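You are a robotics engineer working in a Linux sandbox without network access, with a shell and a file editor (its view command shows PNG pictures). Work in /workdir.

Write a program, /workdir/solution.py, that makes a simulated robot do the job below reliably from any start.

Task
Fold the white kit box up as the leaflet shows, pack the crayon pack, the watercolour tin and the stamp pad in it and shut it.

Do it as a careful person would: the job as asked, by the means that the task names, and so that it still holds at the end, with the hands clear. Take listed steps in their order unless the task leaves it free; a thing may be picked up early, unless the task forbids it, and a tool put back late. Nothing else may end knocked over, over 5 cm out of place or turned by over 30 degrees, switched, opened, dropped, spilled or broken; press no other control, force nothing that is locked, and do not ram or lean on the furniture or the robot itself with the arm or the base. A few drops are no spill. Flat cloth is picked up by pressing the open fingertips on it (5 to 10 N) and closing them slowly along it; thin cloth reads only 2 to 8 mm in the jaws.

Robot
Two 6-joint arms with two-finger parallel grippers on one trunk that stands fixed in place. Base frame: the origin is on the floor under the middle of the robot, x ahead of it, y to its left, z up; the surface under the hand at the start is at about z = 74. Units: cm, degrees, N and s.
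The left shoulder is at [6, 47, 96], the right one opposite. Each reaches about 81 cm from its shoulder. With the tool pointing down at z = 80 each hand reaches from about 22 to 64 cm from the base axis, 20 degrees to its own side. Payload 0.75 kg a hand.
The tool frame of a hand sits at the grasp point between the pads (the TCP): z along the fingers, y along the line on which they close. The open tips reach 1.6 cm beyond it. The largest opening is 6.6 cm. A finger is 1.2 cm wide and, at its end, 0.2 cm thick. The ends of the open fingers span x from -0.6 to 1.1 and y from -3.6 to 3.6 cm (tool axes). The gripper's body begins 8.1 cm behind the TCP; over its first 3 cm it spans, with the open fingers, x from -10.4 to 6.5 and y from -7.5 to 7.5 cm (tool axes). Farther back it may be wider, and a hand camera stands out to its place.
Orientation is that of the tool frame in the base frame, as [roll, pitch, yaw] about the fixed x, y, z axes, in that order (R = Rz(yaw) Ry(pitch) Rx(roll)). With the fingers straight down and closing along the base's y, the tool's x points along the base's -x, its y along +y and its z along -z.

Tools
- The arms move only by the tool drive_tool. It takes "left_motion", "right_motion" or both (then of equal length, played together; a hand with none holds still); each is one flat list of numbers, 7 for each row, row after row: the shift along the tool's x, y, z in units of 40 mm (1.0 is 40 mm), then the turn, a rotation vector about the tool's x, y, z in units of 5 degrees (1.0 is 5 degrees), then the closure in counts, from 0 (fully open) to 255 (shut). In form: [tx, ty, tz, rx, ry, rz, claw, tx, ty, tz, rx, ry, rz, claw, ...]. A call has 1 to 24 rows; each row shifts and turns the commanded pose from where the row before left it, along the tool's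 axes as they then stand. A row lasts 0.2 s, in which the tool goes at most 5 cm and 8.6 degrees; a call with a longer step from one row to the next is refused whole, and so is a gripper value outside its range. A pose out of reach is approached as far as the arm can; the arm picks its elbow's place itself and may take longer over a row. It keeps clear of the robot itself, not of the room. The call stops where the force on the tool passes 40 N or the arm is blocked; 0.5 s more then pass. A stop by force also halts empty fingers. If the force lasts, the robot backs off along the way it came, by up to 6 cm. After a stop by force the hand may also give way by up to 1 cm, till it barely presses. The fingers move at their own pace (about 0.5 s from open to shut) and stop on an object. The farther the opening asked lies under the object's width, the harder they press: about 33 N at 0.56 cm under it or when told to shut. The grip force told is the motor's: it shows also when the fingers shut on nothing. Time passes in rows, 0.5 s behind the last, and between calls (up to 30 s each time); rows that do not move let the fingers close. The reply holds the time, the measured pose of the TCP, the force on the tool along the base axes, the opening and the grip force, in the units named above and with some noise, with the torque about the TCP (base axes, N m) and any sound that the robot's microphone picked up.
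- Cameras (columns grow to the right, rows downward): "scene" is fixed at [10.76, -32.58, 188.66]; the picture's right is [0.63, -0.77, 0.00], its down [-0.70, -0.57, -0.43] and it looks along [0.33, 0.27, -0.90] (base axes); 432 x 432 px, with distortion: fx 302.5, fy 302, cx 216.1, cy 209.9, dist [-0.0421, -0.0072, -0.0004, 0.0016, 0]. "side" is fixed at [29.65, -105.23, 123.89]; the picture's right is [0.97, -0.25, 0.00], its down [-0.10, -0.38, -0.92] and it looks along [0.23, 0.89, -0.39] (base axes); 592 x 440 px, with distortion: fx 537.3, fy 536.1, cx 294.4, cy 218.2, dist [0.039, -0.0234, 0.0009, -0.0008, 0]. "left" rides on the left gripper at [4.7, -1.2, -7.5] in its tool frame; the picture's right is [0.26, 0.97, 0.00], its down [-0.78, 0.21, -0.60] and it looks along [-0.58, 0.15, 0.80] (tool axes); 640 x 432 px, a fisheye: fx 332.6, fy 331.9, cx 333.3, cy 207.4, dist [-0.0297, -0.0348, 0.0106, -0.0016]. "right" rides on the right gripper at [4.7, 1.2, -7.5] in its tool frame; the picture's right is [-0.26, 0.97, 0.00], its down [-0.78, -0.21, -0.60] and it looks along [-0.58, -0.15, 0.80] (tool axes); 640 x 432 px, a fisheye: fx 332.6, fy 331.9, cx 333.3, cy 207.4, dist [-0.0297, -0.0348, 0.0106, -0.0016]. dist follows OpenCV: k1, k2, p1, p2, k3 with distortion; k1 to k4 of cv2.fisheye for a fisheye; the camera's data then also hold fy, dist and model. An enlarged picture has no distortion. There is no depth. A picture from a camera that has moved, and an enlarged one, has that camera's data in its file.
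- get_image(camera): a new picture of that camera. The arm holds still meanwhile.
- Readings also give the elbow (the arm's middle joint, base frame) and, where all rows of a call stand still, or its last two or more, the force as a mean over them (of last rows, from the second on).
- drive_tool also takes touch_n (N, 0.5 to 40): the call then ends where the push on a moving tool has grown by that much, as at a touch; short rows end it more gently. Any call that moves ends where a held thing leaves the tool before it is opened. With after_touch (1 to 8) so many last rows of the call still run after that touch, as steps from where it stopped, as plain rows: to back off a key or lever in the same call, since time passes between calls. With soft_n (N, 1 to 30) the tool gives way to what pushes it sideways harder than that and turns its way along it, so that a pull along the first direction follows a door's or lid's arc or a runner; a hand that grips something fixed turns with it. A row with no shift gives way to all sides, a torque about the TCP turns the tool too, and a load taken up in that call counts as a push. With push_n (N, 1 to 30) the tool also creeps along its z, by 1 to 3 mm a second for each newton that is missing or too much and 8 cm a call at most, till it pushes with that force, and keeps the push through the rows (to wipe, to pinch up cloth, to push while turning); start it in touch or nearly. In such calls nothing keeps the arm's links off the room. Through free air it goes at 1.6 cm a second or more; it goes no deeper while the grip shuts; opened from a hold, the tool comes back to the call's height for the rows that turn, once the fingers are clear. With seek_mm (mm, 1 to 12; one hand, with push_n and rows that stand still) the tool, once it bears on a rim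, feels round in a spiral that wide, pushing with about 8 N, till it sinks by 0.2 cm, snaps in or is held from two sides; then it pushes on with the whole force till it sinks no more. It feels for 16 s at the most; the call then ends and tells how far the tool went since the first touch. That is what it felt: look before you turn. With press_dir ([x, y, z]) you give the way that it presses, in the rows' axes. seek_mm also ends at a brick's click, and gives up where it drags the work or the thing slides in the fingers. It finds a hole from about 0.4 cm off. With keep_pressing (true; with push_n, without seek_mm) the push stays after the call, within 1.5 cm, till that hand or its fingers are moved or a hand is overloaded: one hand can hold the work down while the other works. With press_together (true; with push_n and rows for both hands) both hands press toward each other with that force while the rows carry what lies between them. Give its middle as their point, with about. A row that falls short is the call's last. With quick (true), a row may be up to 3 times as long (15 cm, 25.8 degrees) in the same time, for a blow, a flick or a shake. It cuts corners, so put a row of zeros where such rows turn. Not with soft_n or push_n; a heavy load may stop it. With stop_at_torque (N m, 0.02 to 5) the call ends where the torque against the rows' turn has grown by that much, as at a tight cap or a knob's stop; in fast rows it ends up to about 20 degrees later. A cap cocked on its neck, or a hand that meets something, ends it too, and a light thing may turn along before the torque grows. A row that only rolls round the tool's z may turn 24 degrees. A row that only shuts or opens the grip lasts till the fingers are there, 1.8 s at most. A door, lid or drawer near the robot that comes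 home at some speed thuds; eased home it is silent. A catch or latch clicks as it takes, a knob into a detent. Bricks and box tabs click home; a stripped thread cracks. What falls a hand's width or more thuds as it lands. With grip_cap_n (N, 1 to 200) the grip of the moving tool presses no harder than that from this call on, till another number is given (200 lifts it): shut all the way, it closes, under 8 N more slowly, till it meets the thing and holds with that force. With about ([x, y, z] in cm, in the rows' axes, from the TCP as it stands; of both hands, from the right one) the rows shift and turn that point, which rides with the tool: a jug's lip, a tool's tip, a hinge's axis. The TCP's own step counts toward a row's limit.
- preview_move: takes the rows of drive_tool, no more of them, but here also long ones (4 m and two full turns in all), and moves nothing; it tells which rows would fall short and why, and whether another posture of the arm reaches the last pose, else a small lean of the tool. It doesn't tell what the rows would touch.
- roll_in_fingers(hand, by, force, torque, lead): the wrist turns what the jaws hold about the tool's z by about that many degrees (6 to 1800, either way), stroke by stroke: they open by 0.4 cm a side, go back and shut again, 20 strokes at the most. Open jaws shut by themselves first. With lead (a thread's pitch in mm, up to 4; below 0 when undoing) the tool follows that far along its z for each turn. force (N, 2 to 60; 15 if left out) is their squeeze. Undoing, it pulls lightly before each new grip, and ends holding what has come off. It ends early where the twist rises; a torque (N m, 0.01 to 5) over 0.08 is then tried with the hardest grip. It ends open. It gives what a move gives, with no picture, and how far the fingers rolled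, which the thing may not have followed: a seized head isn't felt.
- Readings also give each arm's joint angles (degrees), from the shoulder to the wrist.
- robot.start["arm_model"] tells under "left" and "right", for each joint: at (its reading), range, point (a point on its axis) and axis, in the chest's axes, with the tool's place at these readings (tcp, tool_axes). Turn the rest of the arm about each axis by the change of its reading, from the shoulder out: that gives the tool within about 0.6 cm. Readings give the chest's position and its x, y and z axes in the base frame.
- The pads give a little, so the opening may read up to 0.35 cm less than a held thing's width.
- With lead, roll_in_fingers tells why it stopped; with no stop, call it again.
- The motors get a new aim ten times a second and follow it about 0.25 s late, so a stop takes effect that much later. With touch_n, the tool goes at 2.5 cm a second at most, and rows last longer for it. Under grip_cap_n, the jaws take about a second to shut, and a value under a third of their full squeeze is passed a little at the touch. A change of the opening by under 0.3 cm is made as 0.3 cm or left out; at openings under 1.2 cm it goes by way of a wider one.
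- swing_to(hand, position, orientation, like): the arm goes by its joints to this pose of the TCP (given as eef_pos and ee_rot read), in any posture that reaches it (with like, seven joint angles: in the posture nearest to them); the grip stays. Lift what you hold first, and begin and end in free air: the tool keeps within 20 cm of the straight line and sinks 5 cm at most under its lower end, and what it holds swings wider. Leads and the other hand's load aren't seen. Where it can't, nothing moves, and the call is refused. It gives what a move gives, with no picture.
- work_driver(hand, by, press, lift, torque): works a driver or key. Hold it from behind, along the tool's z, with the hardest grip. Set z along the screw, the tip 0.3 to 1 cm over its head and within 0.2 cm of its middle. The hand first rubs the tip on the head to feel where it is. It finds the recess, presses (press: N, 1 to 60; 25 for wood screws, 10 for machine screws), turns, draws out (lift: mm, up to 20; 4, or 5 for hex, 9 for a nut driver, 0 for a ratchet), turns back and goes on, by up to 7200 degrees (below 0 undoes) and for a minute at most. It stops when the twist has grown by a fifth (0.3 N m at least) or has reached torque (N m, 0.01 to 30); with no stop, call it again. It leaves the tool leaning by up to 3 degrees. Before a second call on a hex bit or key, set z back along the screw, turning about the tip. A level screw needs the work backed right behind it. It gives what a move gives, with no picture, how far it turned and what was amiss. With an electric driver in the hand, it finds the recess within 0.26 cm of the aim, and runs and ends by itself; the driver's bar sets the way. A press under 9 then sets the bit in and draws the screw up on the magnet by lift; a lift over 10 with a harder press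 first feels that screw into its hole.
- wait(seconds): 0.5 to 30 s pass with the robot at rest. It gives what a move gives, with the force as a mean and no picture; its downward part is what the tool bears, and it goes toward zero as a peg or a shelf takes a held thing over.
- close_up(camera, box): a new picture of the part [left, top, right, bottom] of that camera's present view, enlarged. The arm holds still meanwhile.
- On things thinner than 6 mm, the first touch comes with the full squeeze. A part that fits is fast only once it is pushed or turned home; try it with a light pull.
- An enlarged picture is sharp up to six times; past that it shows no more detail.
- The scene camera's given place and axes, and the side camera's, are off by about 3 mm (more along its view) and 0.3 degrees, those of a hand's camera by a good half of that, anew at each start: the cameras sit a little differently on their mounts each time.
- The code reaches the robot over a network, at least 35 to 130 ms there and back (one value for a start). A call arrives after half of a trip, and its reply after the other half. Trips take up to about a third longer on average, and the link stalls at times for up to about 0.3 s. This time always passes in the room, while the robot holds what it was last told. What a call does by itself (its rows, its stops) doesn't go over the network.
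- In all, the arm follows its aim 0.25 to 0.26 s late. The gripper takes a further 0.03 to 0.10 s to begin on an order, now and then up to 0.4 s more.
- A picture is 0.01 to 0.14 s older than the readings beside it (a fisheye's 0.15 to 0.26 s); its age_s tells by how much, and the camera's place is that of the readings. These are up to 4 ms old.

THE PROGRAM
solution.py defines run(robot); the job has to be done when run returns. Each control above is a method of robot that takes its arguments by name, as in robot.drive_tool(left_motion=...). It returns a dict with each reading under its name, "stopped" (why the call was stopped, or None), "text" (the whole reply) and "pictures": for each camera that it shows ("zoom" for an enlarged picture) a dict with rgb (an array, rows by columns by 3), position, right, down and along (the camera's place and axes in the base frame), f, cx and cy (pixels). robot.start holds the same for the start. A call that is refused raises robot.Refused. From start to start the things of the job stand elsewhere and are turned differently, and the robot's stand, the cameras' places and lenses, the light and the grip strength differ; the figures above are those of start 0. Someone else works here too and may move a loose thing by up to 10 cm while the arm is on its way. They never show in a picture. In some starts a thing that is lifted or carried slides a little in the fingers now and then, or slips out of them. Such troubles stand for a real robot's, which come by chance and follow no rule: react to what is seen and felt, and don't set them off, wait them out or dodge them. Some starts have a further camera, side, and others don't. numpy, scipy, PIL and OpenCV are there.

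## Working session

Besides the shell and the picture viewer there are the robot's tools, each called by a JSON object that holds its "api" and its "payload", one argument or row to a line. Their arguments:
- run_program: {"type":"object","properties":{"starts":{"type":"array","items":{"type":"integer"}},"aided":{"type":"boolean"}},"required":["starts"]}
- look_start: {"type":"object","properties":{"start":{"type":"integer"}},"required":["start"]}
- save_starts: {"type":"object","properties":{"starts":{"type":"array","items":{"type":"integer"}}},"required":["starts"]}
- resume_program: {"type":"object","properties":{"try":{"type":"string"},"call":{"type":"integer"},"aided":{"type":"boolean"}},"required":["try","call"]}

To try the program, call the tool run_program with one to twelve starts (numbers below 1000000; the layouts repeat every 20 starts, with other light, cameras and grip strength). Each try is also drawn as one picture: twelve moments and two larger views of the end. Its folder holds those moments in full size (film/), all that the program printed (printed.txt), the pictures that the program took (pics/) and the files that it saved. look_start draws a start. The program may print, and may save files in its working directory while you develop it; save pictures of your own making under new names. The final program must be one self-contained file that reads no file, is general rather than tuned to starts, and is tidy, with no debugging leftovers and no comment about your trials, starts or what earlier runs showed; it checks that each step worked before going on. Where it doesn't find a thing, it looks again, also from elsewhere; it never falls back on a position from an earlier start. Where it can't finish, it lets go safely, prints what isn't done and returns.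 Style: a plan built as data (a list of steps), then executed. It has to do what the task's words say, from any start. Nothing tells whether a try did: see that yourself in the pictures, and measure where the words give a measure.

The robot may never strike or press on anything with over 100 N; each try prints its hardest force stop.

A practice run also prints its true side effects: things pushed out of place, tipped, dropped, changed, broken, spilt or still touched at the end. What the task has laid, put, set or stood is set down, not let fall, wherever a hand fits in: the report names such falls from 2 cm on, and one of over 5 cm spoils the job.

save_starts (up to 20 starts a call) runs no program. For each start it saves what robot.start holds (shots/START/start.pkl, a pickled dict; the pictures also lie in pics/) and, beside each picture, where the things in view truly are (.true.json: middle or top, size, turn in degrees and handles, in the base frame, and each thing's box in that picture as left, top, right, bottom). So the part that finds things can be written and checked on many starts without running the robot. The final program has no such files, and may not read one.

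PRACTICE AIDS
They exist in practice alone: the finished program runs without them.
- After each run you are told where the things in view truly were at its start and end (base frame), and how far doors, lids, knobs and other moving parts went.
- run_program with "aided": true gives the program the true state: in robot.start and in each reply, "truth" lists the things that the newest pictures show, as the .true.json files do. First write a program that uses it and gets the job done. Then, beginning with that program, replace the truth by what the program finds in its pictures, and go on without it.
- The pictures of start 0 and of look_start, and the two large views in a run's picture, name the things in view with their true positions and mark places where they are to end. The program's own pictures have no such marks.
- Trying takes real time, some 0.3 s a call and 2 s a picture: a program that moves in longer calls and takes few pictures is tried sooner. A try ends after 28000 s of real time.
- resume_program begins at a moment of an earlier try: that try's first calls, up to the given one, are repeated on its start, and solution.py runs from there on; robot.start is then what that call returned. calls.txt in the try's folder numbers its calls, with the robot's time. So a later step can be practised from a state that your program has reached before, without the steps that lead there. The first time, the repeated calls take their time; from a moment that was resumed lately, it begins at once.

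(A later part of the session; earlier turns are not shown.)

{"api": "run_program", "payload": {
  "starts": [0,1,2,3,4,5,6,10],
  "aided": true
}}

```text
start 0: the program ran to its end; ended at 975 s after 786 calls; force stops 0; side effects: none; picture: runs/091_start0/film.png
truly, at the start (base frame, cm): white kit box middle [45.8, -2.5, 74.1], turned -174.0 degrees; crayon pack middle [33.3, 37.1, 75.4], turned -103.0 degrees; white kit box inside top [45.8, -2.6, 74.3], turned -174.0 degrees; watercolour tin middle [42.1, 34.5, 75.4], turned -108.0 degrees; stamp pad middle [50.9, 32.0, 75.5], turned -102.0 degrees; white kit box right side middle [33.8, -3.7, 74.1], turned to 0.0 degrees (shut 90.0, open 0.0); white kit box right front ear middle [32.7, 7.1, 74.1], turned to -0.0 degrees (shut 90.0, open 0.0); white kit box right back ear middle [34.8, -14.4, 74.1], turned to 0.0 degrees (shut 90.0, open 0.0); white kit box front wall middle [44.7, 8.3, 74.1], turned to -0.0 degrees (shut 90.0, open 0.0); white kit box wall top middle [44.4, 11.3, 74.1], turned to -0.0 degrees (shut 90.0, open 0.0); white kit box inner wall middle [44.1, 14.2, 74.1], turned to -0.0 degrees (shut 90.0, open 0.0); white kit box back wall middle [46.8, -13.2, 74.1], turned to -0.0 degrees (shut 90.0, open 0.0); goods board middle [42.1, 34.5, 74.3], turned -106.0 degrees; white kit box right lid wing middle [36.9, -24.9, 74.1], turned to 0.0 degrees (shut 90.0, open 0.0); white kit box left side middle [57.8, -1.3, 74.1], turned to 0.0 degrees (shut 90.0, open 0.0); white kit box left front ear middle [56.7, 9.4, 74.1], turned to -0.0 degrees (shut 90.0, open 0.0)
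truly, at the end (base frame, cm): white kit box middle [38.7, 2.5, 74.1], turned -178.0 degrees; crayon pack middle [35.0, 2.4, 75.1], turned -87.0 degrees; white kit box inside top [38.7, 2.4, 74.3], turned -178.0 degrees; watercolour tin middle [42.0, 2.6, 75.1], turned -87.0 degrees; stamp pad middle [38.4, 2.4, 76.9], turned -86.0 degrees; goods board middle [42.1, 34.5, 74.3], turned -106.0 degrees; white kit box wall top middle [38.4, 10.4, 79.5], turned to 79.2 degrees (shut 90.0, open 0.0); white kit box right front ear middle [31.9, 10.1, 76.8], turned to 89.6 degrees (shut 90.0, open 0.0); white kit box front wall middle [38.4, 10.7, 76.8], turned to 89.6 degrees (shut 90.0, open 0.0); white kit box inner wall middle [38.4, 10.0, 77.0], turned to 99.9 degrees (shut 90.0, open 0.0); white kit box lid flap middle [38.4, 9.6, 76.7], turned to 85.7 degrees (shut 90.0, open 0.0); white kit box left front ear middle [44.9, 10.6, 76.8], turned to 89.6 degrees (shut 90.0, open 0.0); white kit box lid middle [38.7, 1.9, 79.2], turned to 94.2 degrees (shut 90.0, open 0.0); white kit box right side middle [29.3, 2.2, 76.8], turned to 89.7 degrees (shut 90.0, open 0.0); white kit box right lid wing middle [30.0, 1.8, 77.1], turned to 96.8 degrees (shut 90.0, open 0.0); white kit box left lid wing middle [47.7, 2.5, 77.1], turned to 88.1 degrees (shut 90.0, open 0.0)
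truly, parts that move: white kit box right side turns from 90 (shut) to 0 (open) degrees: 0 at the start, 0 to 136.1 on the way, 89.7 at the end; white kit box right front ear turns from 90 (shut) to 0 (open) degrees: -0 at the start, -2.2 to 146.6 on the way, 89.6 at the end; white kit box right back ear turns from 90 (shut) to 0 (open) degrees: 0 at the start, -2.3 to 156.4 on the way, 90.7 at the end; white kit box front wall turns from 90 (shut) to 0 (open) degrees: -0 at the start, -1.5 to 90.6 on the way, 89.6 at the end; white kit box wall top turns from 90 (shut) to 0 (open) degrees: -0 at the start, -1.7 to 80.9 on the way, 79.2 at the end; white kit box inner wall turns from 90 (shut) to 0 (open) degrees: -0 at the start, -0 to 127.6 on the way, 99.9 at the end; white kit box back wall turns from 90 (shut) to 0 (open) degrees: -0 at the start, -1.4 to 89.7 on the way, 88 at the end; white kit box right lid wing turns from 90 (shut) to 0 (open) degrees: 0 at the start, 0 to 165.8 on the way, 96.8 at the end

start 1: the program ran to its end; ended at 1036 s after 818 calls; force stops 0; side effects: none; picture: runs/091_start1/film.png
truly, at the start (base frame, cm): white kit box middle [45.2, -5.1, 74.1], turned 179.0 degrees; crayon pack middle [36.2, 35.4, 75.4], turned -98.0 degrees; white kit box inside top [45.2, -5.3, 74.3], turned 179.0 degrees; watercolour tin middle [45.2, 33.6, 75.4], turned -103.0 degrees; stamp pad middle [54.2, 31.8, 75.5], turned -97.0 degrees; goods board middle [45.2, 33.6, 74.3], turned -101.0 degrees; white kit box right side middle [33.2, -4.9, 74.1], turned to 0.0 degrees (shut 90.0, open 0.0); white kit box right front ear middle [33.4, 5.8, 74.1], turned to -0.0 degrees (shut 90.0, open 0.0); white kit box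 right back ear middle [33.0, -15.7, 74.1], turned to 0.0 degrees (shut 90.0, open 0.0); white kit box front wall middle [45.4, 5.7, 74.1], turned to -0.0 degrees (shut 90.0, open 0.0); white kit box wall top middle [45.5, 8.7, 74.1], turned to -0.0 degrees (shut 90.0, open 0.0); white kit box back wall middle [45.1, -16.0, 74.1], turned to -0.0 degrees (shut 90.0, open 0.0); white kit box inner wall middle [45.5, 11.6, 74.1], turned to -0.0 degrees (shut 90.0, open 0.0); white kit box right lid wing middle [33.9, -26.4, 74.1], turned to 0.0 degrees (shut 90.0, open 0.0); white kit box lid middle [44.9, -26.3, 74.1], turned to -0.0 degrees (shut 90.0, open 0.0); white kit box left side middle [57.3, -5.3, 74.1], turned to 0.0 degrees (shut 90.0, open 0.0)
truly, at the end (base frame, cm): white kit box middle [37.7, 2.6, 74.1], turned -177.0 degrees; crayon pack middle [34.3, 2.5, 75.1], turned -87.0 degrees; white kit box inside top [37.7, 2.4, 74.3], turned -177.0 degrees; watercolour tin middle [40.9, 2.8, 75.1], turned -87.0 degrees; stamp pad middle [37.0, 2.2, 76.9], turned -84.0 degrees; white kit box wall top middle [37.3, 10.4, 79.5], turned to 78.9 degrees (shut 90.0, open 0.0); white kit box right front ear middle [30.8, 10.1, 76.8], turned to 89.6 degrees (shut 90.0, open 0.0); goods board middle [45.2, 33.6, 74.3], turned -101.0 degrees; white kit box front wall middle [37.3, 10.7, 76.8], turned to 89.6 degrees (shut 90.0, open 0.0); white kit box inner wall middle [37.3, 10.0, 77.0], turned to 100.2 degrees (shut 90.0, open 0.0); white kit box lid flap middle [37.3, 9.6, 76.6], turned to 86.6 degrees (shut 90.0, open 0.0); white kit box left front ear middle [43.8, 10.8, 76.8], turned to 89.6 degrees (shut 90.0, open 0.0); white kit box lid middle [37.7,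 2.0, 79.1], turned to 93.4 degrees (shut 90.0, open 0.0); white kit box right side middle [28.3, 2.1, 76.8], turned to 89.6 degrees (shut 90.0, open 0.0); white kit box right lid wing middle [29.1, 1.8, 77.1], turned to 97.6 degrees (shut 90.0, open 0.0); white kit box left lid wing middle [46.7, 2.7, 77.1], turned to 89.5 degrees (shut 90.0, open 0.0)
truly, parts that move: white kit box right side turns from 90 (shut) to 0 (open) degrees: 0 at the start, 0 to 135.9 on the way, 89.6 at the end; white kit box right front ear turns from 90 (shut) to 0 (open) degrees: -0 at the start, -1.9 to 147.6 on the way, 89.6 at the end; white kit box right back ear turns from 90 (shut) to 0 (open) degrees: 0 at the start, -1.9 to 157.1 on the way, 89.6 at the end; white kit box front wall turns from 90 (shut) to 0 (open) degrees: -0 at the start, -1.5 to 90.5 on the way, 89.6 at the end; white kit box wall top turns from 90 (shut) to 0 (open) degrees: -0 at the start, -1.4 to 80.8 on the way, 78.9 at the end; white kit box back wall turns from 90 (shut) to 0 (open) degrees: -0 at the start, -1.3 to 90.1 on the way, 88.9 at the end; white kit box inner wall turns from 90 (shut) to 0 (open) degrees: -0 at the start, -0 to 127.5 on the way, 100.2 at the end; white kit box right lid wing turns from 90 (shut) to 0 (open) degrees: 0 at the start, 0 to 167.2 on the way, 97.6 at the end

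start 2: the program ran to its end; ended at 885 s after 681 calls; force stops 0; side effects: none; picture: runs/091_start2/film.png
truly, at the start (base frame, cm): white kit box middle [41.7, -4.0, 74.1], turned 160.0 degrees; crayon pack middle [35.1, 32.0, 75.4], turned -77.0 degrees; white kit box inside top [41.7, -4.2, 74.3], turned 160.0 degrees; watercolour tin middle [44.1, 33.6, 75.4], turned -82.0 degrees; stamp pad middle [53.2, 35.3, 75.5], turned -76.0 degrees; white kit box right side middle [30.4, 0.1, 74.1], turned to 0.0 degrees (shut 90.0, open 0.0); white kit box right back ear middle [26.8, -10.1, 74.1], turned to 0.0 degrees (shut 90.0, open 0.0); white kit box back wall middle [38.1, -14.2, 74.1], turned to -0.0 degrees (shut 90.0, open 0.0); white kit box right front ear middle [34.0, 10.2, 74.1], turned to -0.0 degrees (shut 90.0, open 0.0); goods board middle [44.1, 33.6, 74.3], turned -80.0 degrees; white kit box right lid wing middle [24.1, -20.5, 74.1], turned to 0.0 degrees (shut 90.0, open 0.0); white kit box front wall middle [45.4, 6.2, 74.1], turned to -0.0 degrees (shut 90.0, open 0.0); white kit box lid middle [34.6, -23.9, 74.1], turned to -0.0 degrees (shut 90.0, open 0.0); white kit box wall top middle [46.4, 9.0, 74.1], turned to -0.0 degrees (shut 90.0, open 0.0); white kit box inner wall middle [47.4, 11.8, 74.1], turned to -0.0 degrees (shut 90.0, open 0.0); white kit box left side middle [53.1, -8.1, 74.1], turned to 0.0 degrees (shut 90.0, open 0.0)
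truly, at the end (base frame, cm): white kit box middle [38.9, -2.6, 74.1], turned -165.0 degrees; crayon pack middle [35.1, 32.0, 75.4], turned -77.0 degrees; white kit box inside top [39.0, -2.8, 74.3], turned -165.0 degrees; watercolour tin middle [44.1, 33.6, 75.4], turned -82.0 degrees; stamp pad middle [53.2, 35.3, 75.5], turned -76.0 degrees; white kit box right lid wing middle [33.7, -25.6, 78.4], turned to 0.9 degrees (shut 90.0, open 0.0); goods board middle [44.1, 33.6, 74.3], turned -80.0 degrees; white kit box inner wall middle [36.2, 7.3, 80.7], turned to 77.4 degrees (shut 90.0, open 0.0); white kit box lid flap middle [46.7, -31.4, 81.3], turned to 0.1 degrees (shut 90.0, open 0.0); white kit box wall top middle [35.8, 8.8, 78.5], turned to 4.2 degrees (shut 90.0, open 0.0); white kit box front wall middle [36.3, 6.9, 76.2], turned to 49.4 degrees (shut 90.0, open 0.0); white kit box lid middle [44.3, -22.4, 78.3], turned to -1.8 degrees (shut 90.0, open 0.0); white kit box left front ear middle [43.5, 6.9, 77.2], turned to 87.1 degrees (shut 90.0, open 0.0); white kit box right front ear middle [30.1, 3.3, 77.2], turned to 86.3 degrees (shut 90.0, open 0.0); white kit box right back ear middle [34.2, -11.9, 77.2], turned to 92.6 degrees (shut 90.0, open 0.0); white kit box back wall middle [41.7, -12.9, 75.0], turned to 19.6 degrees (shut 90.0, open 0.0)
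truly, parts that move: white kit box right side turns from 90 (shut) to 0 (open) degrees: 0 at the start, 0 to 136 on the way, 80.6 at the end; white kit box right back ear turns from 90 (shut) to 0 (open) degrees: 0 at the start, -2.2 to 158.7 on the way, 92.6 at the end; white kit box back wall turns from 90 (shut) to 0 (open) degrees: -0 at the start, -1.4 to 83 on the way, 19.6 at the end; white kit box right front ear turns from 90 (shut) to 0 (open) degrees: -0 at the start, -2.1 to 145.8 on the way, 86.3 at the end; white kit box right lid wing turns from 90 (shut) to 0 (open) degrees: 0 at the start, 0 to 1.3 on the way, 0.9 at the end; white kit box front wall turns from 90 (shut) to 0 (open) degrees: -0 at the start, -1.7 to 89.9 on the way, 49.4 at the end; white kit box lid turns from 90 (shut) to 0 (open) degrees: -0 at the start, -3 to 5.6 on the way, -1.8 at the end; white kit box wall top turns from 90 (shut) to 0 (open) degrees: -0 at the start, -1.2 to 14.9 on the way, 4.2 at the end

start 3: the program ran to its end; ended at 943 s after 772 calls; force stops 0; side effects: none; picture: runs/091_start3/film.png
truly, at the start (base frame, cm): white kit box middle [42.9, -4.2, 74.1], turned -157.0 degrees; crayon pack middle [36.9, 34.0, 75.4], turned -85.0 degrees; white kit box inside top [43.0, -4.3, 74.3], turned -157.0 degrees; watercolour tin middle [46.1, 34.2, 75.4], turned -90.0 degrees; stamp pad middle [55.3, 34.5, 75.5], turned -84.0 degrees; white kit box right front ear middle [27.7, 1.0, 74.1], turned to -0.0 degrees (shut 90.0, open 0.0); white kit box right side middle [31.8, -8.9, 74.1], turned to 0.0 degrees (shut 90.0, open 0.0); white kit box front wall middle [38.7, 5.8, 74.1], turned to -0.0 degrees (shut 90.0, open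 0.0); white kit box wall top middle [37.6, 8.5, 74.1], turned to -0.0 degrees (shut 90.0, open 0.0); white kit box inner wall middle [36.4, 11.2, 74.1], turned to -0.0 degrees (shut 90.0, open 0.0); white kit box right back ear middle [36.0, -18.8, 74.1], turned to 0.0 degrees (shut 90.0, open 0.0); goods board middle [46.1, 34.2, 74.3], turned -88.0 degrees; white kit box back wall middle [47.1, -14.2, 74.1], turned to -0.0 degrees (shut 90.0, open 0.0); white kit box left front ear middle [49.9, 10.4, 74.1], turned to -0.0 degrees (shut 90.0, open 0.0); white kit box left side middle [54.1, 0.5, 74.1], turned to 0.0 degrees (shut 90.0, open 0.0); white kit box right lid wing middle [41.1, -28.2, 74.1], turned to 0.0 degrees (shut 90.0, open 0.0)
truly, at the end (base frame, cm): white kit box middle [39.4, 2.4, 74.1], turned -178.0 degrees; crayon pack middle [35.7, 2.4, 75.1], turned -87.0 degrees; white kit box inside top [39.4, 2.3, 74.3], turned -178.0 degrees; watercolour tin middle [42.6, 2.8, 75.1], turned -86.0 degrees; stamp pad middle [39.2, 2.6, 76.9], turned -86.0 degrees; white kit box wall top middle [39.1, 10.3, 79.5], turned to 79.0 degrees (shut 90.0, open 0.0); goods board middle [46.1, 34.2, 74.3], turned -88.0 degrees; white kit box right front ear middle [32.6, 10.0, 76.8], turned to 89.6 degrees (shut 90.0, open 0.0); white kit box front wall middle [39.1, 10.6, 76.8], turned to 89.6 degrees (shut 90.0, open 0.0); white kit box inner wall middle [39.1, 9.9, 77.0], turned to 100.1 degrees (shut 90.0, open 0.0); white kit box lid flap middle [39.1, 9.4, 76.6], turned to 85.2 degrees (shut 90.0, open 0.0); white kit box left front ear middle [45.5, 10.5, 76.8], turned to 89.6 degrees (shut 90.0, open 0.0); white kit box right side middle [30.0, 2.1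, 76.8], turned to 89.7 degrees (shut 90.0, open 0.0); white kit box lid middle [39.4, 1.7, 79.1], turned to 94.6 degrees (shut 90.0, open 0.0); white kit box right lid wing middle [30.6, 1.6, 77.1], turned to 95.1 degrees (shut 90.0, open 0.0); white kit box left side middle [48.8, 2.8, 76.8], turned to 90.1 degrees (shut 90.0, open 0.0)
truly, parts that move: white kit box right front ear turns from 90 (shut) to 0 (open) degrees: -0 at the start, -3.6 to 145.6 on the way, 89.6 at the end; white kit box right side turns from 90 (shut) to 0 (open) degrees: 0 at the start, 0 to 137.1 on the way, 89.7 at the end; white kit box front wall turns from 90 (shut) to 0 (open) degrees: -0 at the start, -1.8 to 90.6 on the way, 89.6 at the end; white kit box wall top turns from 90 (shut) to 0 (open) degrees: -0 at the start, -0.7 to 80.7 on the way, 79 at the end; white kit box inner wall turns from 90 (shut) to 0 (open) degrees: -0 at the start, -0 to 131.3 on the way, 100.1 at the end; white kit box right back ear turns from 90 (shut) to 0 (open) degrees: 0 at the start, -3.7 to 157.1 on the way, 89.9 at the end; white kit box back wall turns from 90 (shut) to 0 (open) degrees: -0 at the start, -1.3 to 90 on the way, 87.8 at the end; white kit box left front ear turns from 90 (shut) to 0 (open) degrees: -0 at the start, -4.1 to 147.3 on the way, 89.6 at the end

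start 4: the program ran to its end; ended at 1011 s after 750 calls; force stops 0; side effects: none; picture: runs/091_start4/film.png
truly, at the start (base frame, cm): white kit box middle [39.1, -1.5, 74.1], turned -159.0 degrees; crayon pack middle [36.7, 34.2, 75.4], turned -100.0 degrees; white kit box inside top [39.1, -1.6, 74.3], turned -159.0 degrees; watercolour tin middle [45.7, 32.1, 75.4], turned -105.0 degrees; stamp pad middle [54.6, 29.9, 75.5], turned -99.0 degrees; white kit box right front ear middle [24.0, 4.3, 74.1], turned to -0.0 degrees (shut 90.0, open 0.0); white kit box right side middle [27.8, -5.8, 74.1], turned to 0.0 degrees (shut 90.0, open 0.0); white kit box front wall middle [35.2, 8.6, 74.1], turned to -0.0 degrees (shut 90.0, open 0.0); white kit box wall top middle [34.2, 11.4, 74.1], turned to -0.0 degrees (shut 90.0, open 0.0); white kit box inner wall middle [33.1, 14.2, 74.1], turned to -0.0 degrees (shut 90.0, open 0.0); white kit box right back ear middle [31.6, -15.8, 74.1], turned to 0.0 degrees (shut 90.0, open 0.0); white kit box back wall middle [42.9, -11.6, 74.1], turned to -0.0 degrees (shut 90.0, open 0.0); white kit box left front ear middle [46.5, 12.9, 74.1], turned to -0.0 degrees (shut 90.0, open 0.0); white kit box left side middle [50.3, 2.8, 74.1], turned to 0.0 degrees (shut 90.0, open 0.0); goods board middle [45.7, 32.1, 74.3], turned -103.0 degrees; white kit box left back ear middle [54.2, -7.2, 74.1], turned to 0.0 degrees (shut 90.0, open 0.0)
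truly, at the end (base frame, cm): white kit box middle [39.2, 2.9, 74.1], turned -178.0 degrees; crayon pack middle [35.7, 3.0, 75.1], turned -89.0 degrees; white kit box inside top [39.2, 2.8, 74.3], turned -178.0 degrees; watercolour tin middle [42.8, 3.1, 75.1], turned -88.0 degrees; stamp pad middle [39.2, 3.2, 76.9], turned -89.0 degrees; white kit box wall top middle [39.0, 10.8, 79.5], turned to 79.1 degrees (shut 90.0, open 0.0); white kit box right front ear middle [32.5, 10.6, 76.8], turned to 89.6 degrees (shut 90.0, open 0.0); goods board middle [45.7, 32.1, 74.3], turned -103.0 degrees; white kit box front wall middle [39.0, 11.1, 76.8], turned to 89.6 degrees (shut 90.0, open 0.0); white kit box inner wall middle [39.0, 10.4, 77.0], turned to 100.0 degrees (shut 90.0, open 0.0); white kit box lid flap middle [39.0, 10.0, 76.6], turned to 85.2 degrees (shut 90.0, open 0.0); white kit box left front ear middle [45.4, 11.0, 76.8], turned to 89.6 degrees (shut 90.0, open 0.0); white kit box right side middle [29.8, 2.7, 76.8], turned to 90.0 degrees (shut 90.0, open 0.0); white kit box right lid wing middle [30.7, 2.2, 77.1], turned to 101.3 degrees (shut 90.0, open 0.0); white kit box lid middle [39.2, 2.2, 79.1], turned to 94.6 degrees (shut 90.0, open 0.0); white kit box left lid wing middle [48.0, 2.7, 77.1], turned to 95.3 degrees (shut 90.0, open 0.0)
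truly, parts that move: white kit box right front ear turns from 90 (shut) to 0 (open) degrees: -0 at the start, -2.3 to 147 on the way, 89.6 at the end; white kit box right side turns from 90 (shut) to 0 (open) degrees: 0 at the start, 0 to 136.2 on the way, 90 at the end; white kit box front wall turns from 90 (shut) to 0 (open) degrees: -0 at the start, -1.7 to 90.6 on the way, 89.6 at the end; white kit box wall top turns from 90 (shut) to 0 (open) degrees: -0 at the start, -2 to 80.7 on the way, 79.1 at the end; white kit box inner wall turns from 90 (shut) to 0 (open) degrees: -0 at the start, -0 to 136.5 on the way, 100 at the end; white kit box right back ear turns from 90 (shut) to 0 (open) degrees: 0 at the start, -2.4 to 157.1 on the way, 89.5 at the end; white kit box back wall turns from 90 (shut) to 0 (open) degrees: -0 at the start, -1.3 to 89 on the way, 87.8 at the end; white kit box left front ear turns from 90 (shut) to 0 (open) degrees: -0 at the start, -2.8 to 146.4 on the way, 89.6 at the end

start 5: the program ran to its end; ended at 984 s after 775 calls; force stops 0; side effects: none; picture: runs/091_start5/film.png
truly, at the start (base frame, cm): white kit box middle [38.8, -3.5, 74.1], turned 158.0 degrees; crayon pack middle [39.0, 30.7, 75.4], turned -83.0 degrees; white kit box inside top [38.7, -3.7, 74.3], turned 158.0 degrees; watercolour tin middle [48.2, 31.4, 75.4], turned -88.0 degrees; stamp pad middle [57.3, 32.0, 75.5], turned -82.0 degrees; goods board middle [48.2, 31.4, 74.3], turned -86.0 degrees; white kit box right side middle [27.6, 1.0, 74.1], turned to -0.0 degrees (shut 90.0, open 0.0); white kit box right back ear middle [23.6, -9.0, 74.1], turned to 0.0 degrees (shut 90.0, open 0.0); white kit box back wall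 middle [34.7, -13.6, 74.1], turned to -0.0 degrees (shut 90.0, open 0.0); white kit box right front ear middle [31.6, 10.9, 74.1], turned to -0.0 degrees (shut 90.0, open 0.0); white kit box front wall middle [42.8, 6.5, 74.1], turned to -0.0 degrees (shut 90.0, open 0.0); white kit box right lid wing middle [20.5, -19.3, 74.1], turned to 0.0 degrees (shut 90.0, open 0.0); white kit box lid middle [30.8, -23.1, 74.1], turned to -0.0 degrees (shut 90.0, open 0.0); white kit box wall top middle [43.9, 9.3, 74.1], turned to -0.0 degrees (shut 90.0, open 0.0); white kit box inner wall middle [45.0, 12.0, 74.1], turned to -0.0 degrees (shut 90.0, open 0.0); white kit box left side middle [49.9, -8.1, 74.1], turned to -0.0 degrees (shut 90.0, open 0.0)
truly, at the end (base frame, cm): white kit box middle [38.8, 2.4, 74.1], turned -178.0 degrees; crayon pack middle [35.5, 2.6, 75.1], turned -87.0 degrees; white kit box inside top [38.9, 2.3, 74.3], turned -178.0 degrees; watercolour tin middle [42.0, 2.9, 75.1], turned -86.0 degrees; stamp pad middle [38.8, 2.6, 76.9], turned -86.0 degrees; white kit box wall top middle [38.5, 10.3, 79.5], turned to 78.7 degrees (shut 90.0, open 0.0); white kit box right front ear middle [32.1, 10.0, 76.8], turned to 89.6 degrees (shut 90.0, open 0.0); white kit box front wall middle [38.5, 10.6, 76.8], turned to 89.6 degrees (shut 90.0, open 0.0); white kit box inner wall middle [38.5, 9.9, 77.0], turned to 100.4 degrees (shut 90.0, open 0.0); goods board middle [48.2, 31.4, 74.3], turned -86.0 degrees; white kit box lid flap middle [38.5, 9.5, 76.6], turned to 85.2 degrees (shut 90.0, open 0.0); white kit box left front ear middle [44.9, 10.6, 76.8], turned to 89.6 degrees (shut 90.0, open 0.0); white kit box lid middle [38.9, 1.7, 79.1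], turned to 94.6 degrees (shut 90.0, open 0.0); white kit box right side middle [29.5, 2.0, 76.8], turned to 90.4 degrees (shut 90.0, open 0.0); white kit box right lid wing middle [30.1, 1.6, 77.1], turned to 95.1 degrees (shut 90.0, open 0.0); white kit box left lid wing middle [47.8, 2.4, 77.1], turned to 91.1 degrees (shut 90.0, open 0.0)
truly, parts that move: white kit box right side turns from 90 (shut) to 0 (open) degrees: -0 at the start, -0.1 to 136.5 on the way, 90.4 at the end; white kit box right back ear turns from 90 (shut) to 0 (open) degrees: 0 at the start, -2.8 to 157.2 on the way, 89.5 at the end; white kit box back wall turns from 90 (shut) to 0 (open) degrees: -0 at the start, -1.1 to 89.8 on the way, 87.8 at the end; white kit box right front ear turns from 90 (shut) to 0 (open) degrees: -0 at the start, -2.8 to 146.9 on the way, 89.6 at the end; white kit box front wall turns from 90 (shut) to 0 (open) degrees: -0 at the start, -2.2 to 90.6 on the way, 89.6 at the end; white kit box right lid wing turns from 90 (shut) to 0 (open) degrees: 0 at the start, 0 to 162.9 on the way, 95.1 at the end; white kit box lid turns from 90 (shut) to 0 (open) degrees: -0 at the start, -1.7 to 94.6 on the way, 94.6 at the end; white kit box wall top turns from 90 (shut) to 0 (open) degrees: -0 at the start, -1.2 to 80.7 on the way, 78.7 at the end

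start 6: the program ran to its end; ended at 975 s after 780 calls; force stops 0; side effects: none; picture: runs/091_start6/film.png
truly, at the start (base frame, cm): white kit box middle [40.8, -1.6, 74.1], turned 168.0 degrees; crayon pack middle [32.2, 35.3, 75.4], turned -93.0 degrees; white kit box inside top [40.7, -1.7, 74.3], turned 168.0 degrees; watercolour tin middle [41.4, 34.2, 75.4], turned -98.0 degrees; stamp pad middle [50.5, 33.2, 75.5], turned -92.0 degrees; white kit box right side middle [29.0, 1.0, 74.1], turned to 0.0 degrees (shut 90.0, open 0.0); white kit box right back ear middle [26.7, -9.5, 74.1], turned to 0.0 degrees (shut 90.0, open 0.0); white kit box right front ear middle [31.3, 11.5, 74.1], turned to -0.0 degrees (shut 90.0, open 0.0); white kit box back wall middle [38.4, -12.1, 74.1], turned to -0.0 degrees (shut 90.0, open 0.0); white kit box front wall middle [43.1, 9.0, 74.1], turned to -0.0 degrees (shut 90.0, open 0.0); white kit box wall top middle [43.7, 11.9, 74.1], turned to -0.0 degrees (shut 90.0, open 0.0); white kit box inner wall middle [44.3, 14.8, 74.1], turned to -0.0 degrees (shut 90.0, open 0.0); white kit box right lid wing middle [25.4, -20.2, 74.1], turned to 0.0 degrees (shut 90.0, open 0.0); white kit box lid middle [36.2, -22.2, 74.1], turned to -0.0 degrees (shut 90.0, open 0.0); white kit box left side middle [52.5, -4.2, 74.1], turned to 0.0 degrees (shut 90.0, open 0.0); goods board middle [41.4, 34.2, 74.3], turned -96.0 degrees
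truly, at the end (base frame, cm): white kit box middle [38.3, 2.1, 74.1], turned -179.0 degrees; crayon pack middle [34.9, 2.6, 75.1], turned -89.0 degrees; white kit box inside top [38.3, 1.9, 74.3], turned -179.0 degrees; watercolour tin middle [41.9, 2.5, 75.1], turned -88.0 degrees; stamp pad middle [38.0, 2.5, 76.9], turned -85.0 degrees; goods board middle [41.3, 34.2, 74.3], turned -96.0 degrees; white kit box wall top middle [38.2, 10.0, 79.5], turned to 79.1 degrees (shut 90.0, open 0.0); white kit box right front ear middle [31.7, 9.8, 76.8], turned to 89.6 degrees (shut 90.0, open 0.0); white kit box front wall middle [38.1, 10.3, 76.8], turned to 89.6 degrees (shut 90.0, open 0.0); white kit box inner wall middle [38.2, 9.6, 77.0], turned to 100.0 degrees (shut 90.0, open 0.0); white kit box lid flap middle [38.2, 9.1, 76.6], turned to 85.8 degrees (shut 90.0, open 0.0); white kit box left front ear middle [44.6, 10.1, 76.8], turned to 89.6 degrees (shut 90.0, open 0.0); white kit box lid middle [38.4, 1.5, 79.1], turned to 94.1 degrees (shut 90.0, open 0.0); white kit box right side middle [28.9, 1.9, 76.8], turned to 89.7 degrees (shut 90.0, open 0.0); white kit box right lid wing middle [29.6, 1.5, 77.1], turned to 95.3 degrees (shut 90.0, open 0.0); white kit box left lid wing middle [47.4, 1.9, 77.1], turned to 88.1 degrees (shut 90.0, open 0.0)
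truly, parts that move: white kit box right side turns from 90 (shut) to 0 (open) degrees: 0 at the start, 0 to 137.1 on the way, 89.7 at the end; white kit box right back ear turns from 90 (shut) to 0 (open) degrees: 0 at the start, -3.7 to 155.7 on the way, 91 at the end; white kit box right front ear turns from 90 (shut) to 0 (open) degrees: -0 at the start, -3.6 to 147.4 on the way, 89.6 at the end; white kit box back wall turns from 90 (shut) to 0 (open) degrees: -0 at the start, -0.6 to 90.6 on the way, 88.2 at the end; white kit box front wall turns from 90 (shut) to 0 (open) degrees: -0 at the start, -1.6 to 90.6 on the way, 89.6 at the end; white kit box wall top turns from 90 (shut) to 0 (open) degrees: -0 at the start, -1.2 to 80.9 on the way, 79.1 at the end; white kit box inner wall turns from 90 (shut) to 0 (open) degrees: -0 at the start, -0 to 127 on the way, 100 at the end; white kit box right lid wing turns from 90 (shut) to 0 (open) degrees: 0 at the start, 0 to 164.7 on the way, 95.3 at the end

start 10: the program ran to its end; ended at 1155 s after 960 calls; force stops 0; side effects: none; picture: runs/091_start10/film.png
truly, at the start (base frame, cm): white kit box middle [44.8, -3.3, 74.1], turned 151.0 degrees; crayon pack middle [32.3, 32.9, 75.4], turned -85.0 degrees; white kit box inside top [44.8, -3.4, 74.3], turned 151.0 degrees; watercolour tin middle [41.5, 33.2, 75.4], turned -90.0 degrees; stamp pad middle [50.7, 33.6, 75.5], turned -84.0 degrees; white kit box right back ear middle [29.1, -6.8, 74.1], turned to 0.0 degrees (shut 90.0, open 0.0); white kit box right side middle [34.3, 2.6, 74.1], turned to 0.0 degrees (shut 90.0, open 0.0); white kit box right lid wing middle [24.8, -16.7, 74.1], turned to 0.0 degrees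 (shut 90.0, open 0.0); white kit box back wall middle [39.6, -12.8, 74.1], turned to -0.0 degrees (shut 90.0, open 0.0); white kit box right front ear middle [39.6, 12.0, 74.1], turned to -0.0 degrees (shut 90.0, open 0.0); goods board middle [41.5, 33.2, 74.3], turned -88.0 degrees; white kit box lid middle [34.5, -21.7, 74.1], turned to 0.0 degrees (shut 90.0, open 0.0); white kit box front wall middle [50.1, 6.2, 74.1], turned to -0.0 degrees (shut 90.0, open 0.0); white kit box wall top middle [51.6, 8.8, 74.1], turned to -0.0 degrees (shut 90.0, open 0.0); white kit box left back ear middle [50.1, -18.6, 74.1], turned to 0.0 degrees (shut 90.0, open 0.0); white kit box inner wall middle [53.0, 11.3, 74.1], turned to -0.0 degrees (shut 90.0, open 0.0)
truly, at the end (base frame, cm): white kit box middle [39.0, 3.2, 74.1], turned -178.0 degrees; crayon pack middle [35.6, 3.2, 75.1], turned -87.0 degrees; white kit box inside top [39.0, 3.1, 74.3], turned -178.0 degrees; watercolour tin middle [42.2, 3.4, 75.1], turned -87.0 degrees; stamp pad middle [38.6, 3.2, 76.9], turned -88.0 degrees; goods board middle [41.5, 33.2, 74.3], turned -88.0 degrees; white kit box wall top middle [38.7, 11.1, 79.5], turned to 78.6 degrees (shut 90.0, open 0.0); white kit box right front ear middle [32.3, 10.9, 76.8], turned to 89.6 degrees (shut 90.0, open 0.0); white kit box front wall middle [38.7, 11.4, 76.8], turned to 89.6 degrees (shut 90.0, open 0.0); white kit box inner wall middle [38.8, 10.7, 77.0], turned to 100.5 degrees (shut 90.0, open 0.0); white kit box lid flap middle [38.8, 10.2, 76.6], turned to 85.1 degrees (shut 90.0, open 0.0); white kit box left front ear middle [45.2, 11.2, 76.8], turned to 89.6 degrees (shut 90.0, open 0.0); white kit box right side middle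 [29.6, 3.0, 76.8], turned to 89.7 degrees (shut 90.0, open 0.0); white kit box lid middle [39.0, 2.5, 79.1], turned to 94.7 degrees (shut 90.0, open 0.0); white kit box right lid wing middle [30.2, 2.5, 77.1], turned to 95.6 degrees (shut 90.0, open 0.0); white kit box left side middle [48.4, 3.5, 76.8], turned to 89.7 degrees (shut 90.0, open 0.0)
truly, parts that move: white kit box right back ear turns from 90 (shut) to 0 (open) degrees: 0 at the start, -1.7 to 156.4 on the way, 89.6 at the end; white kit box right side turns from 90 (shut) to 0 (open) degrees: 0 at the start, 0 to 135.6 on the way, 89.7 at the end; white kit box right lid wing turns from 90 (shut) to 0 (open) degrees: 0 at the start, 0 to 167.8 on the way, 95.6 at the end; white kit box back wall turns from 90 (shut) to 0 (open) degrees: -0 at the start, -1.1 to 89.5 on the way, 87.8 at the end; white kit box right front ear turns from 90 (shut) to 0 (open) degrees: -0 at the start, -1.7 to 146.1 on the way, 89.6 at the end; white kit box lid turns from 90 (shut) to 0 (open) degrees: 0 at the start, -3 to 94.7 on the way, 94.7 at the end; white kit box front wall turns from 90 (shut) to 0 (open) degrees: -0 at the start, -1.8 to 90.8 on the way, 89.6 at the end; white kit box wall top turns from 90 (shut) to 0 (open) degrees: -0 at the start, -0.7 to 80.6 on the way, 78.6 at the end
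```

```bash
cd /workdir
for s in 0 1 3 4 5 6 10; do echo "## $s"; grep -v "^\[\|^==\|^  ~\|held thing left\|click, click" runs/091_start$s/out.txt | cut -c1-170; done; grep -A200 "== roll the inner" runs/091_start2/out.txt | cut -c1-210 | head -70
```

```text
## 0
END [38.4  2.6 74.1] th 2 up [-0. -0.] front=90 top=80 inner=100 back=86 lid=96 flap=87 near=91 NFE=90 NBE=92 NW=101 far=89 FFE=90 FBE=91 FW=87 real 2060
## 1
END [38.3  2.5 74.1] th 3 up [-0.  0.] front=90 top=80 inner=100 back=88 lid=95 flap=87 near=90 NFE=90 NBE=94 NW=98 far=89 FFE=90 FBE=93 FW=90 real 2171
## 3
END [38.8  1.9 74.1] th 2 up [-0. -0.] front=90 top=80 inner=100 back=87 lid=96 flap=87 near=91 NFE=90 NBE=92 NW=100 far=90 FFE=90 FBE=91 FW=89 real 2018
## 4
END [39.1  2.5 74.1] th 2 up [-0. -0.] front=90 top=80 inner=100 back=87 lid=96 flap=87 near=90 NFE=90 NBE=93 NW=103 far=89 FFE=90 FBE=87 FW=95 real 2124
## 5
END [38.6  2.4 74.1] th 2 up [-0.  0.] front=90 top=80 inner=100 back=87 lid=96 flap=87 near=90 NFE=90 NBE=92 NW=96 far=90 FFE=90 FBE=93 FW=93 real 2078
## 6
END [38.4  2.4 74.1] th 2 up [-0.  0.] front=90 top=80 inner=100 back=87 lid=95 flap=87 near=90 NFE=90 NBE=92 NW=102 far=89 FFE=90 FBE=92 FW=88 real 2084
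## 10
pack the crayon pack: the hand does not hold the crayon pack
pack the stamp pad: the hand does not hold the stamp pad
shut the lid: the lid jams
END [39.1  2.9 74.1] th 1 up [-0. -0.] front=90 top=80 inner=100 back=87 lid=96 flap=87 near=90 NFE=90 NBE=93 NW=99 far=90 FFE=90 FBE=93 FW=82 real 2371
== roll the inner wall over
[318] 430s approach: [38.7 -2.6 74.1] th 13 up [-0.  0.]  | L [ 6.2 15.4  7.5] e[ 0.2  0.1 -0.1] F[ 2 -1  3] w0.0 | R [-0.1 -1.   0.3] e[-0.1  0.  -0. ] F[ 2  3 19] w0.0
[325] 439s rock_inner_wall: [38.7 -2.6 74.1] th 13 up [-0.  0.] front=72 top=11 inner=88 near=77 | L [6.1 5.9 6.8] e[ 0.1  0.1 -0.3] F[ 3 -1 19] w0.0 | R [-0.1 -1.   0.3] e[-0.1  0.  -0. ] F[ 3  2 18] w0.0
[331] 444s rock_inner_wall: [38.7 -2.6 74.1] th 13 up [-0.  0.] front=84 inner=91 near=82 NFE=103 FFE=95 | L [6.  5.4 6.2] e[-0.1 -0.1 -0.4] F[-2  1 18] w0.0 | R [-0.1 -1.   0.3] e[-0.1  0.  -0. ] F[ 3  3 17] w
[337] 449s rock_inner_wall: [38.7 -2.6 74.1] th 13 up [-0.  0.] front=82 inner=95 near=83 NFE=99 FFE=88 | L [5.9 5.8 6. ] e[-0.2 -0.1 -0.2] F[-2  1 21] w0.0 | R [-0.1 -1.   0.3] e[-0.1  0.  -0. ] F[ 2  3 18] w0
[343] 454s rock_inner_wall: [38.7 -2.6 74.2] th 13 up [ 0. -0.]  | L [5.8 6.2 6.2] e[-0.2 -0.1 -0.1] F[ 3 -5 14] w0.0 | R [-0.1 -1.   0.3] e[-0.1  0.  -0. ] F[ 2  4 18] w0.0 ## off [-0.5  0.4 -0. ] 0d NFE-12
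[349] 459s rock_inner_wall: [38.7 -2.6 74.2] th 13 up [0. 0.]  | L [5.8 6.8 6.3] e[-0.3 -0.  -0. ] F[ 3 -7 11] w0.0 | R [-0.1 -1.   0.3] e[-0.1  0.  -0. ] F[ 3  3 18] w0.0 ## off [-0.5  0.4 -0. ] 0d NFE-10
[354] 462s push_inner_wall: [38.7 -2.6 74.1] th 13 up [0. 0.] front=45 top=4 inner=55 near=81 NFE=86 FFE=86 | L [ 6.  11.5  9.6] e[ 0.   0.  -0.1] F[ 6 -6 -5] w0.0 | R [-0.1 -1.   0.3] e[-0.1  0.  -0. ] F[ 2  2
[358] 464s approach: [38.7 -2.6 74.1] th 13 up [0. 0.]  | R [-0.1 -1.   0.3] e[-0.1  0.  -0. ] F[ 2  2 19] w0.0
[365] 472s rock_inner_wall: [38.7 -2.6 74.1] th 13 up [0. 0.] front=71 top=10 inner=97 | L [5.8 5.9 6.4] e[-0.1  0.1 -0.6] F[ 4 -6 16] w0.0 | R [-0.1 -1.   0.3] e[-0.1  0.  -0. ] F[ 1  2 19] w0.0
[371] 477s rock_inner_wall: [38.7 -2.6 74.1] th 13 up [0. 0.] front=76 inner=110 near=90 NFE=89 far=90 FFE=89 | L [5.3 5.2 5.4] e[-0.5 -0.2 -0.7] F[-2 -1 15] w0.0 | R [-0.2 -1.   0.3] e[-0.1  0.  -0. ] F[ 2  3 
[378] 494s approach: [38.7 -2.6 74.1] th 13 up [-0.  0.] front=79 inner=112 | L [5.4 5.3 4.9] e[-0.6 -0.2 -0.9] F[-1 -3 12] w0.0
[384] 497s straddle_wall: [38.   0.3 74.1] th 17 up [0. 0.] front=77 | L [5.3 5.3 4.8] e[-0.6 -0.2 -0.9] F[-1 -4 12] w0.0 | R [-5.5  8.   6.3] e[-0.2 -0.3 -0.8] F[-1 -2 -3] w4.9 ## off [ 0.2 -2.6 -0. ] 4d inner
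  ~403 jaws 84 9 119 89 89 89 89 d[0.4 3.8]  R -5.9 3.5 1.8 w0.0 F4
roll the inner wall over: the jaws do not get down over the inner wall
[418] 538s <lambda>: [37.5  1.7 74.1] th 15 up [0. 0.] front=49 top=4 inner=74 back=18 near=81 NFE=86 far=81 ## off [-0.5  0.3 -0. ] 0d inner+6
[423] 546s approach: [37.5  1.7 74.1] th 15 up [0. 0.] back=16
[430] 552s take: [37.6  1.7 74.1] th 15 up [-0.  0.]  | L [ 9.8 -0.3  2.9] e[-0.1 -0.1 -0.4] F[2 0 7] w0.17
[440] 564s bring: [38.7 -2.4 74.2] th 12 up [-0.  0.] 
[445] 574s approach: [38.7 -2.4 74.1] th 12 up [0. 0.] 
[453] 582s approach: [38.9 -2.1 74.1] th 11 up [0. 0.]  | R [-0.5 -1.2  0.3] e[-0.1 -0.  -0. ] F[ 5  2 19] w0.0
[460] 591s rock_inner_wall: [38.9 -2.1 74.2] th 12 up [0. 0.] front=63 top=7 inner=102 near=83 | L [6.  5.9 6.5] e[ 0.   0.1 -0.4] F[ 6 -5 17] w0.0 | R [-0.5 -1.2  0.3] e[-0.1  0.  -0. ] F[ 3  2 20] w0.0
[466] 596s rock_inner_wall: [38.9 -2.1 74.1] th 12 up [0. 0.] front=68 top=9 inner=111 near=90 NFE=91 far=91 FFE=92 | L [5.6 5.3 5.6] e[-0.4  0.  -0.7] F[ 0 -1 14] w0.0 | R [-0.6 -1.1  0.3] e[-0.1  0.  -0. ] F[
[473] 614s approach: [38.9 -2.1 74.2] th 12 up [-0.  0.] NFE=89 FFE=90 | L [5.4 5.4 5.4] e[-0.5 -0.  -0.8] F[ 0 -1 14] w0.0
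[479] 616s straddle_wall: [38.9 -2.1 74.2] th 12 up [-0.  0.]  | L [5.4 5.4 5.3] e[-0.5 -0.  -0.8] F[-1 -1 14] w0.0 | R [-5.4  8.   6.3] e[-0.1 -0.3 -0.7] F[-3 -5 -4] w4.93
  ~498 jaws 79 7 116 90 92 89 95 d[ 0.8 -0.6]  R -5.9 8.6 5.3 w2.0 F20
roll the inner wall over: the jaws do not get down over the inner wall
[513] 662s <lambda>: [39.3 -3.  74.2] th 17 up [-0. -0.] front=49 top=4 inner=74 near=80 NFE=86 far=81 FFE=87
[518] 671s approach: [39.3 -3.  74.1] th 17 up [0. 0.] 
[526] 680s approach: [39.4 -2.9 74.1] th 17 up [ 0. -0.]  | R [-0.3 -0.8  0.3] e[-0.1  0.1 -0.1] F[ 7  5 18] w0.0
[533] 688s rock_inner_wall: [39.4 -2.9 74.2] th 17 up [-0. -0.] front=64 top=7 inner=102 near=83 | L [6.2 6.  6.4] e[ 0.1  0.1 -0.5] F[ 3 -2 16] w0.0 | R [-0.2 -0.8  0.3] e[-0.1  0.1 -0.1] F[ 5  3 18] w0.0
[539] 693s rock_inner_wall: [39.4 -2.9 74.2] th 17 up [ 0. -0.] front=69 top=9 inner=111 near=90 NFE=90 far=90 FFE=90 | L [5.8 5.5 5.7] e[-0.2  0.  -0.8] F[-3  2 16] w0.0 | R [-0.3 -0.8  0.3] e[-0.1  0.1 -0.1] 
[546] 710s approach: [39.4 -2.9 74.2] th 17 up [-0. -0.]  | L [5.7 5.4 5.3] e[-0.2 -0.1 -0.8] F[-1 -1 14] w0.0
[552] 713s straddle_wall: [39.4 -2.9 74.2] th 17 up [-0. -0.]  | L [5.7 5.4 5.3] e[-0.3 -0.1 -0.8] F[-1  0 15] w0.0 | R [-5.4  8.4  6.8] e[-0.1 -0.2 -0.5] F[-6 -8 -1] w4.9
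  ~571 jaws 83 4 121 92 92 96 96 d[ 0.7 -0.4]  R -5.8 8.3 5.2 w1.9 F17
roll the inner wall over: the jaws do not get down over the inner wall
[586] 762s <lambda>: [39.8 -3.4 74.1] th 22 up [0. 0.] front=49 top=4 inner=74 back=20 near=81 NFE=86 far=81
[591] 771s approach: [39.8 -3.4 74.1] th 22 up [-0.  0.] 
[598] 776s take: [40.1 -3.3 74.1] th 22 up [-0.  0.]  | L [ 9.9 -0.3  3.1] e[ 0.1 -0.1 -0.1] F[ 6 -6  9] w0.17
[608] 788s bring: [38.7 -2.5 74.2] th 13 up [-0.  0.] 
[613] 797s approach: [38.7 -2.5 74.1] th 13 up [0. 0.] 
[621] 806s approach: [38.8 -2.4 74.1] th 13 up [0. 0.]  | R [-0.4 -1.   0.3] e[-0.2  0.1 -0. ] F[ 4  2 19] w0.0
[628] 815s rock_inner_wall: [38.7 -2.4 74.2] th 13 up [-0. -0.] front=62 top=6 inner=103 near=82 | L [6.  6.  6.4] e[ 0.1  0.1 -0.4] F[ 1 -1 18] w0.0 | R [-0.4 -1.   0.3] e[-0.2  0.1 -0. ] F[ 3  2 19] w0.0
[634] 820s rock_inner_wall: [38.7 -2.4 74.2] th 13 up [-0. -0.] front=69 top=9 inner=111 near=91 NFE=90 far=91 FFE=91 | L [5.8 5.4 5.6] e[-0.1  0.  -0.8] F[ 0 -1 15] w0.0 | R [-0.4 -0.9  0.3] e[-0.2  0.1 -0. ] 
[641] 836s approach: [38.7 -2.4 74.2] th 13 up [-0. -0.] FFE=89 | L [5.7 5.5 5.3] e[-0.2 -0.  -0.9] F[-1 -2 14] w0.0
[647] 839s straddle_wall: [38.7 -2.4 74.2] th 13 up [-0. -0.]  | L [5.6 5.5 5.3] e[-0.2  0.  -0.8] F[-1 -2 14] w0.0 | R [-5.5  8.4  6.6] e[-0.1 -0.1 -0.6] F[-4 -5 -2] w4.87
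  ~666 jaws 90 3 141 91 91 90 90 d[ 0.5 -0.5]  R -5.9 8.1 5.2 w1.2 F17
roll the inner wall over: the jaws do not get down over the inner wall
[681] 885s <lambda>: [38.9 -2.6 74.1] th 15 up [-0.  0.] front=49 top=4 inner=77 near=80 NFE=86 far=81
NOT DONE roll the inner wall over
END [38.5 -2.3 74.1] th 15 up [-0.  0.] front=50 top=5 inner=77 back=21 lid=-3 near=80 NFE=88 NBE=92 far=81 FFE=90 FBE=92 real 1784
```

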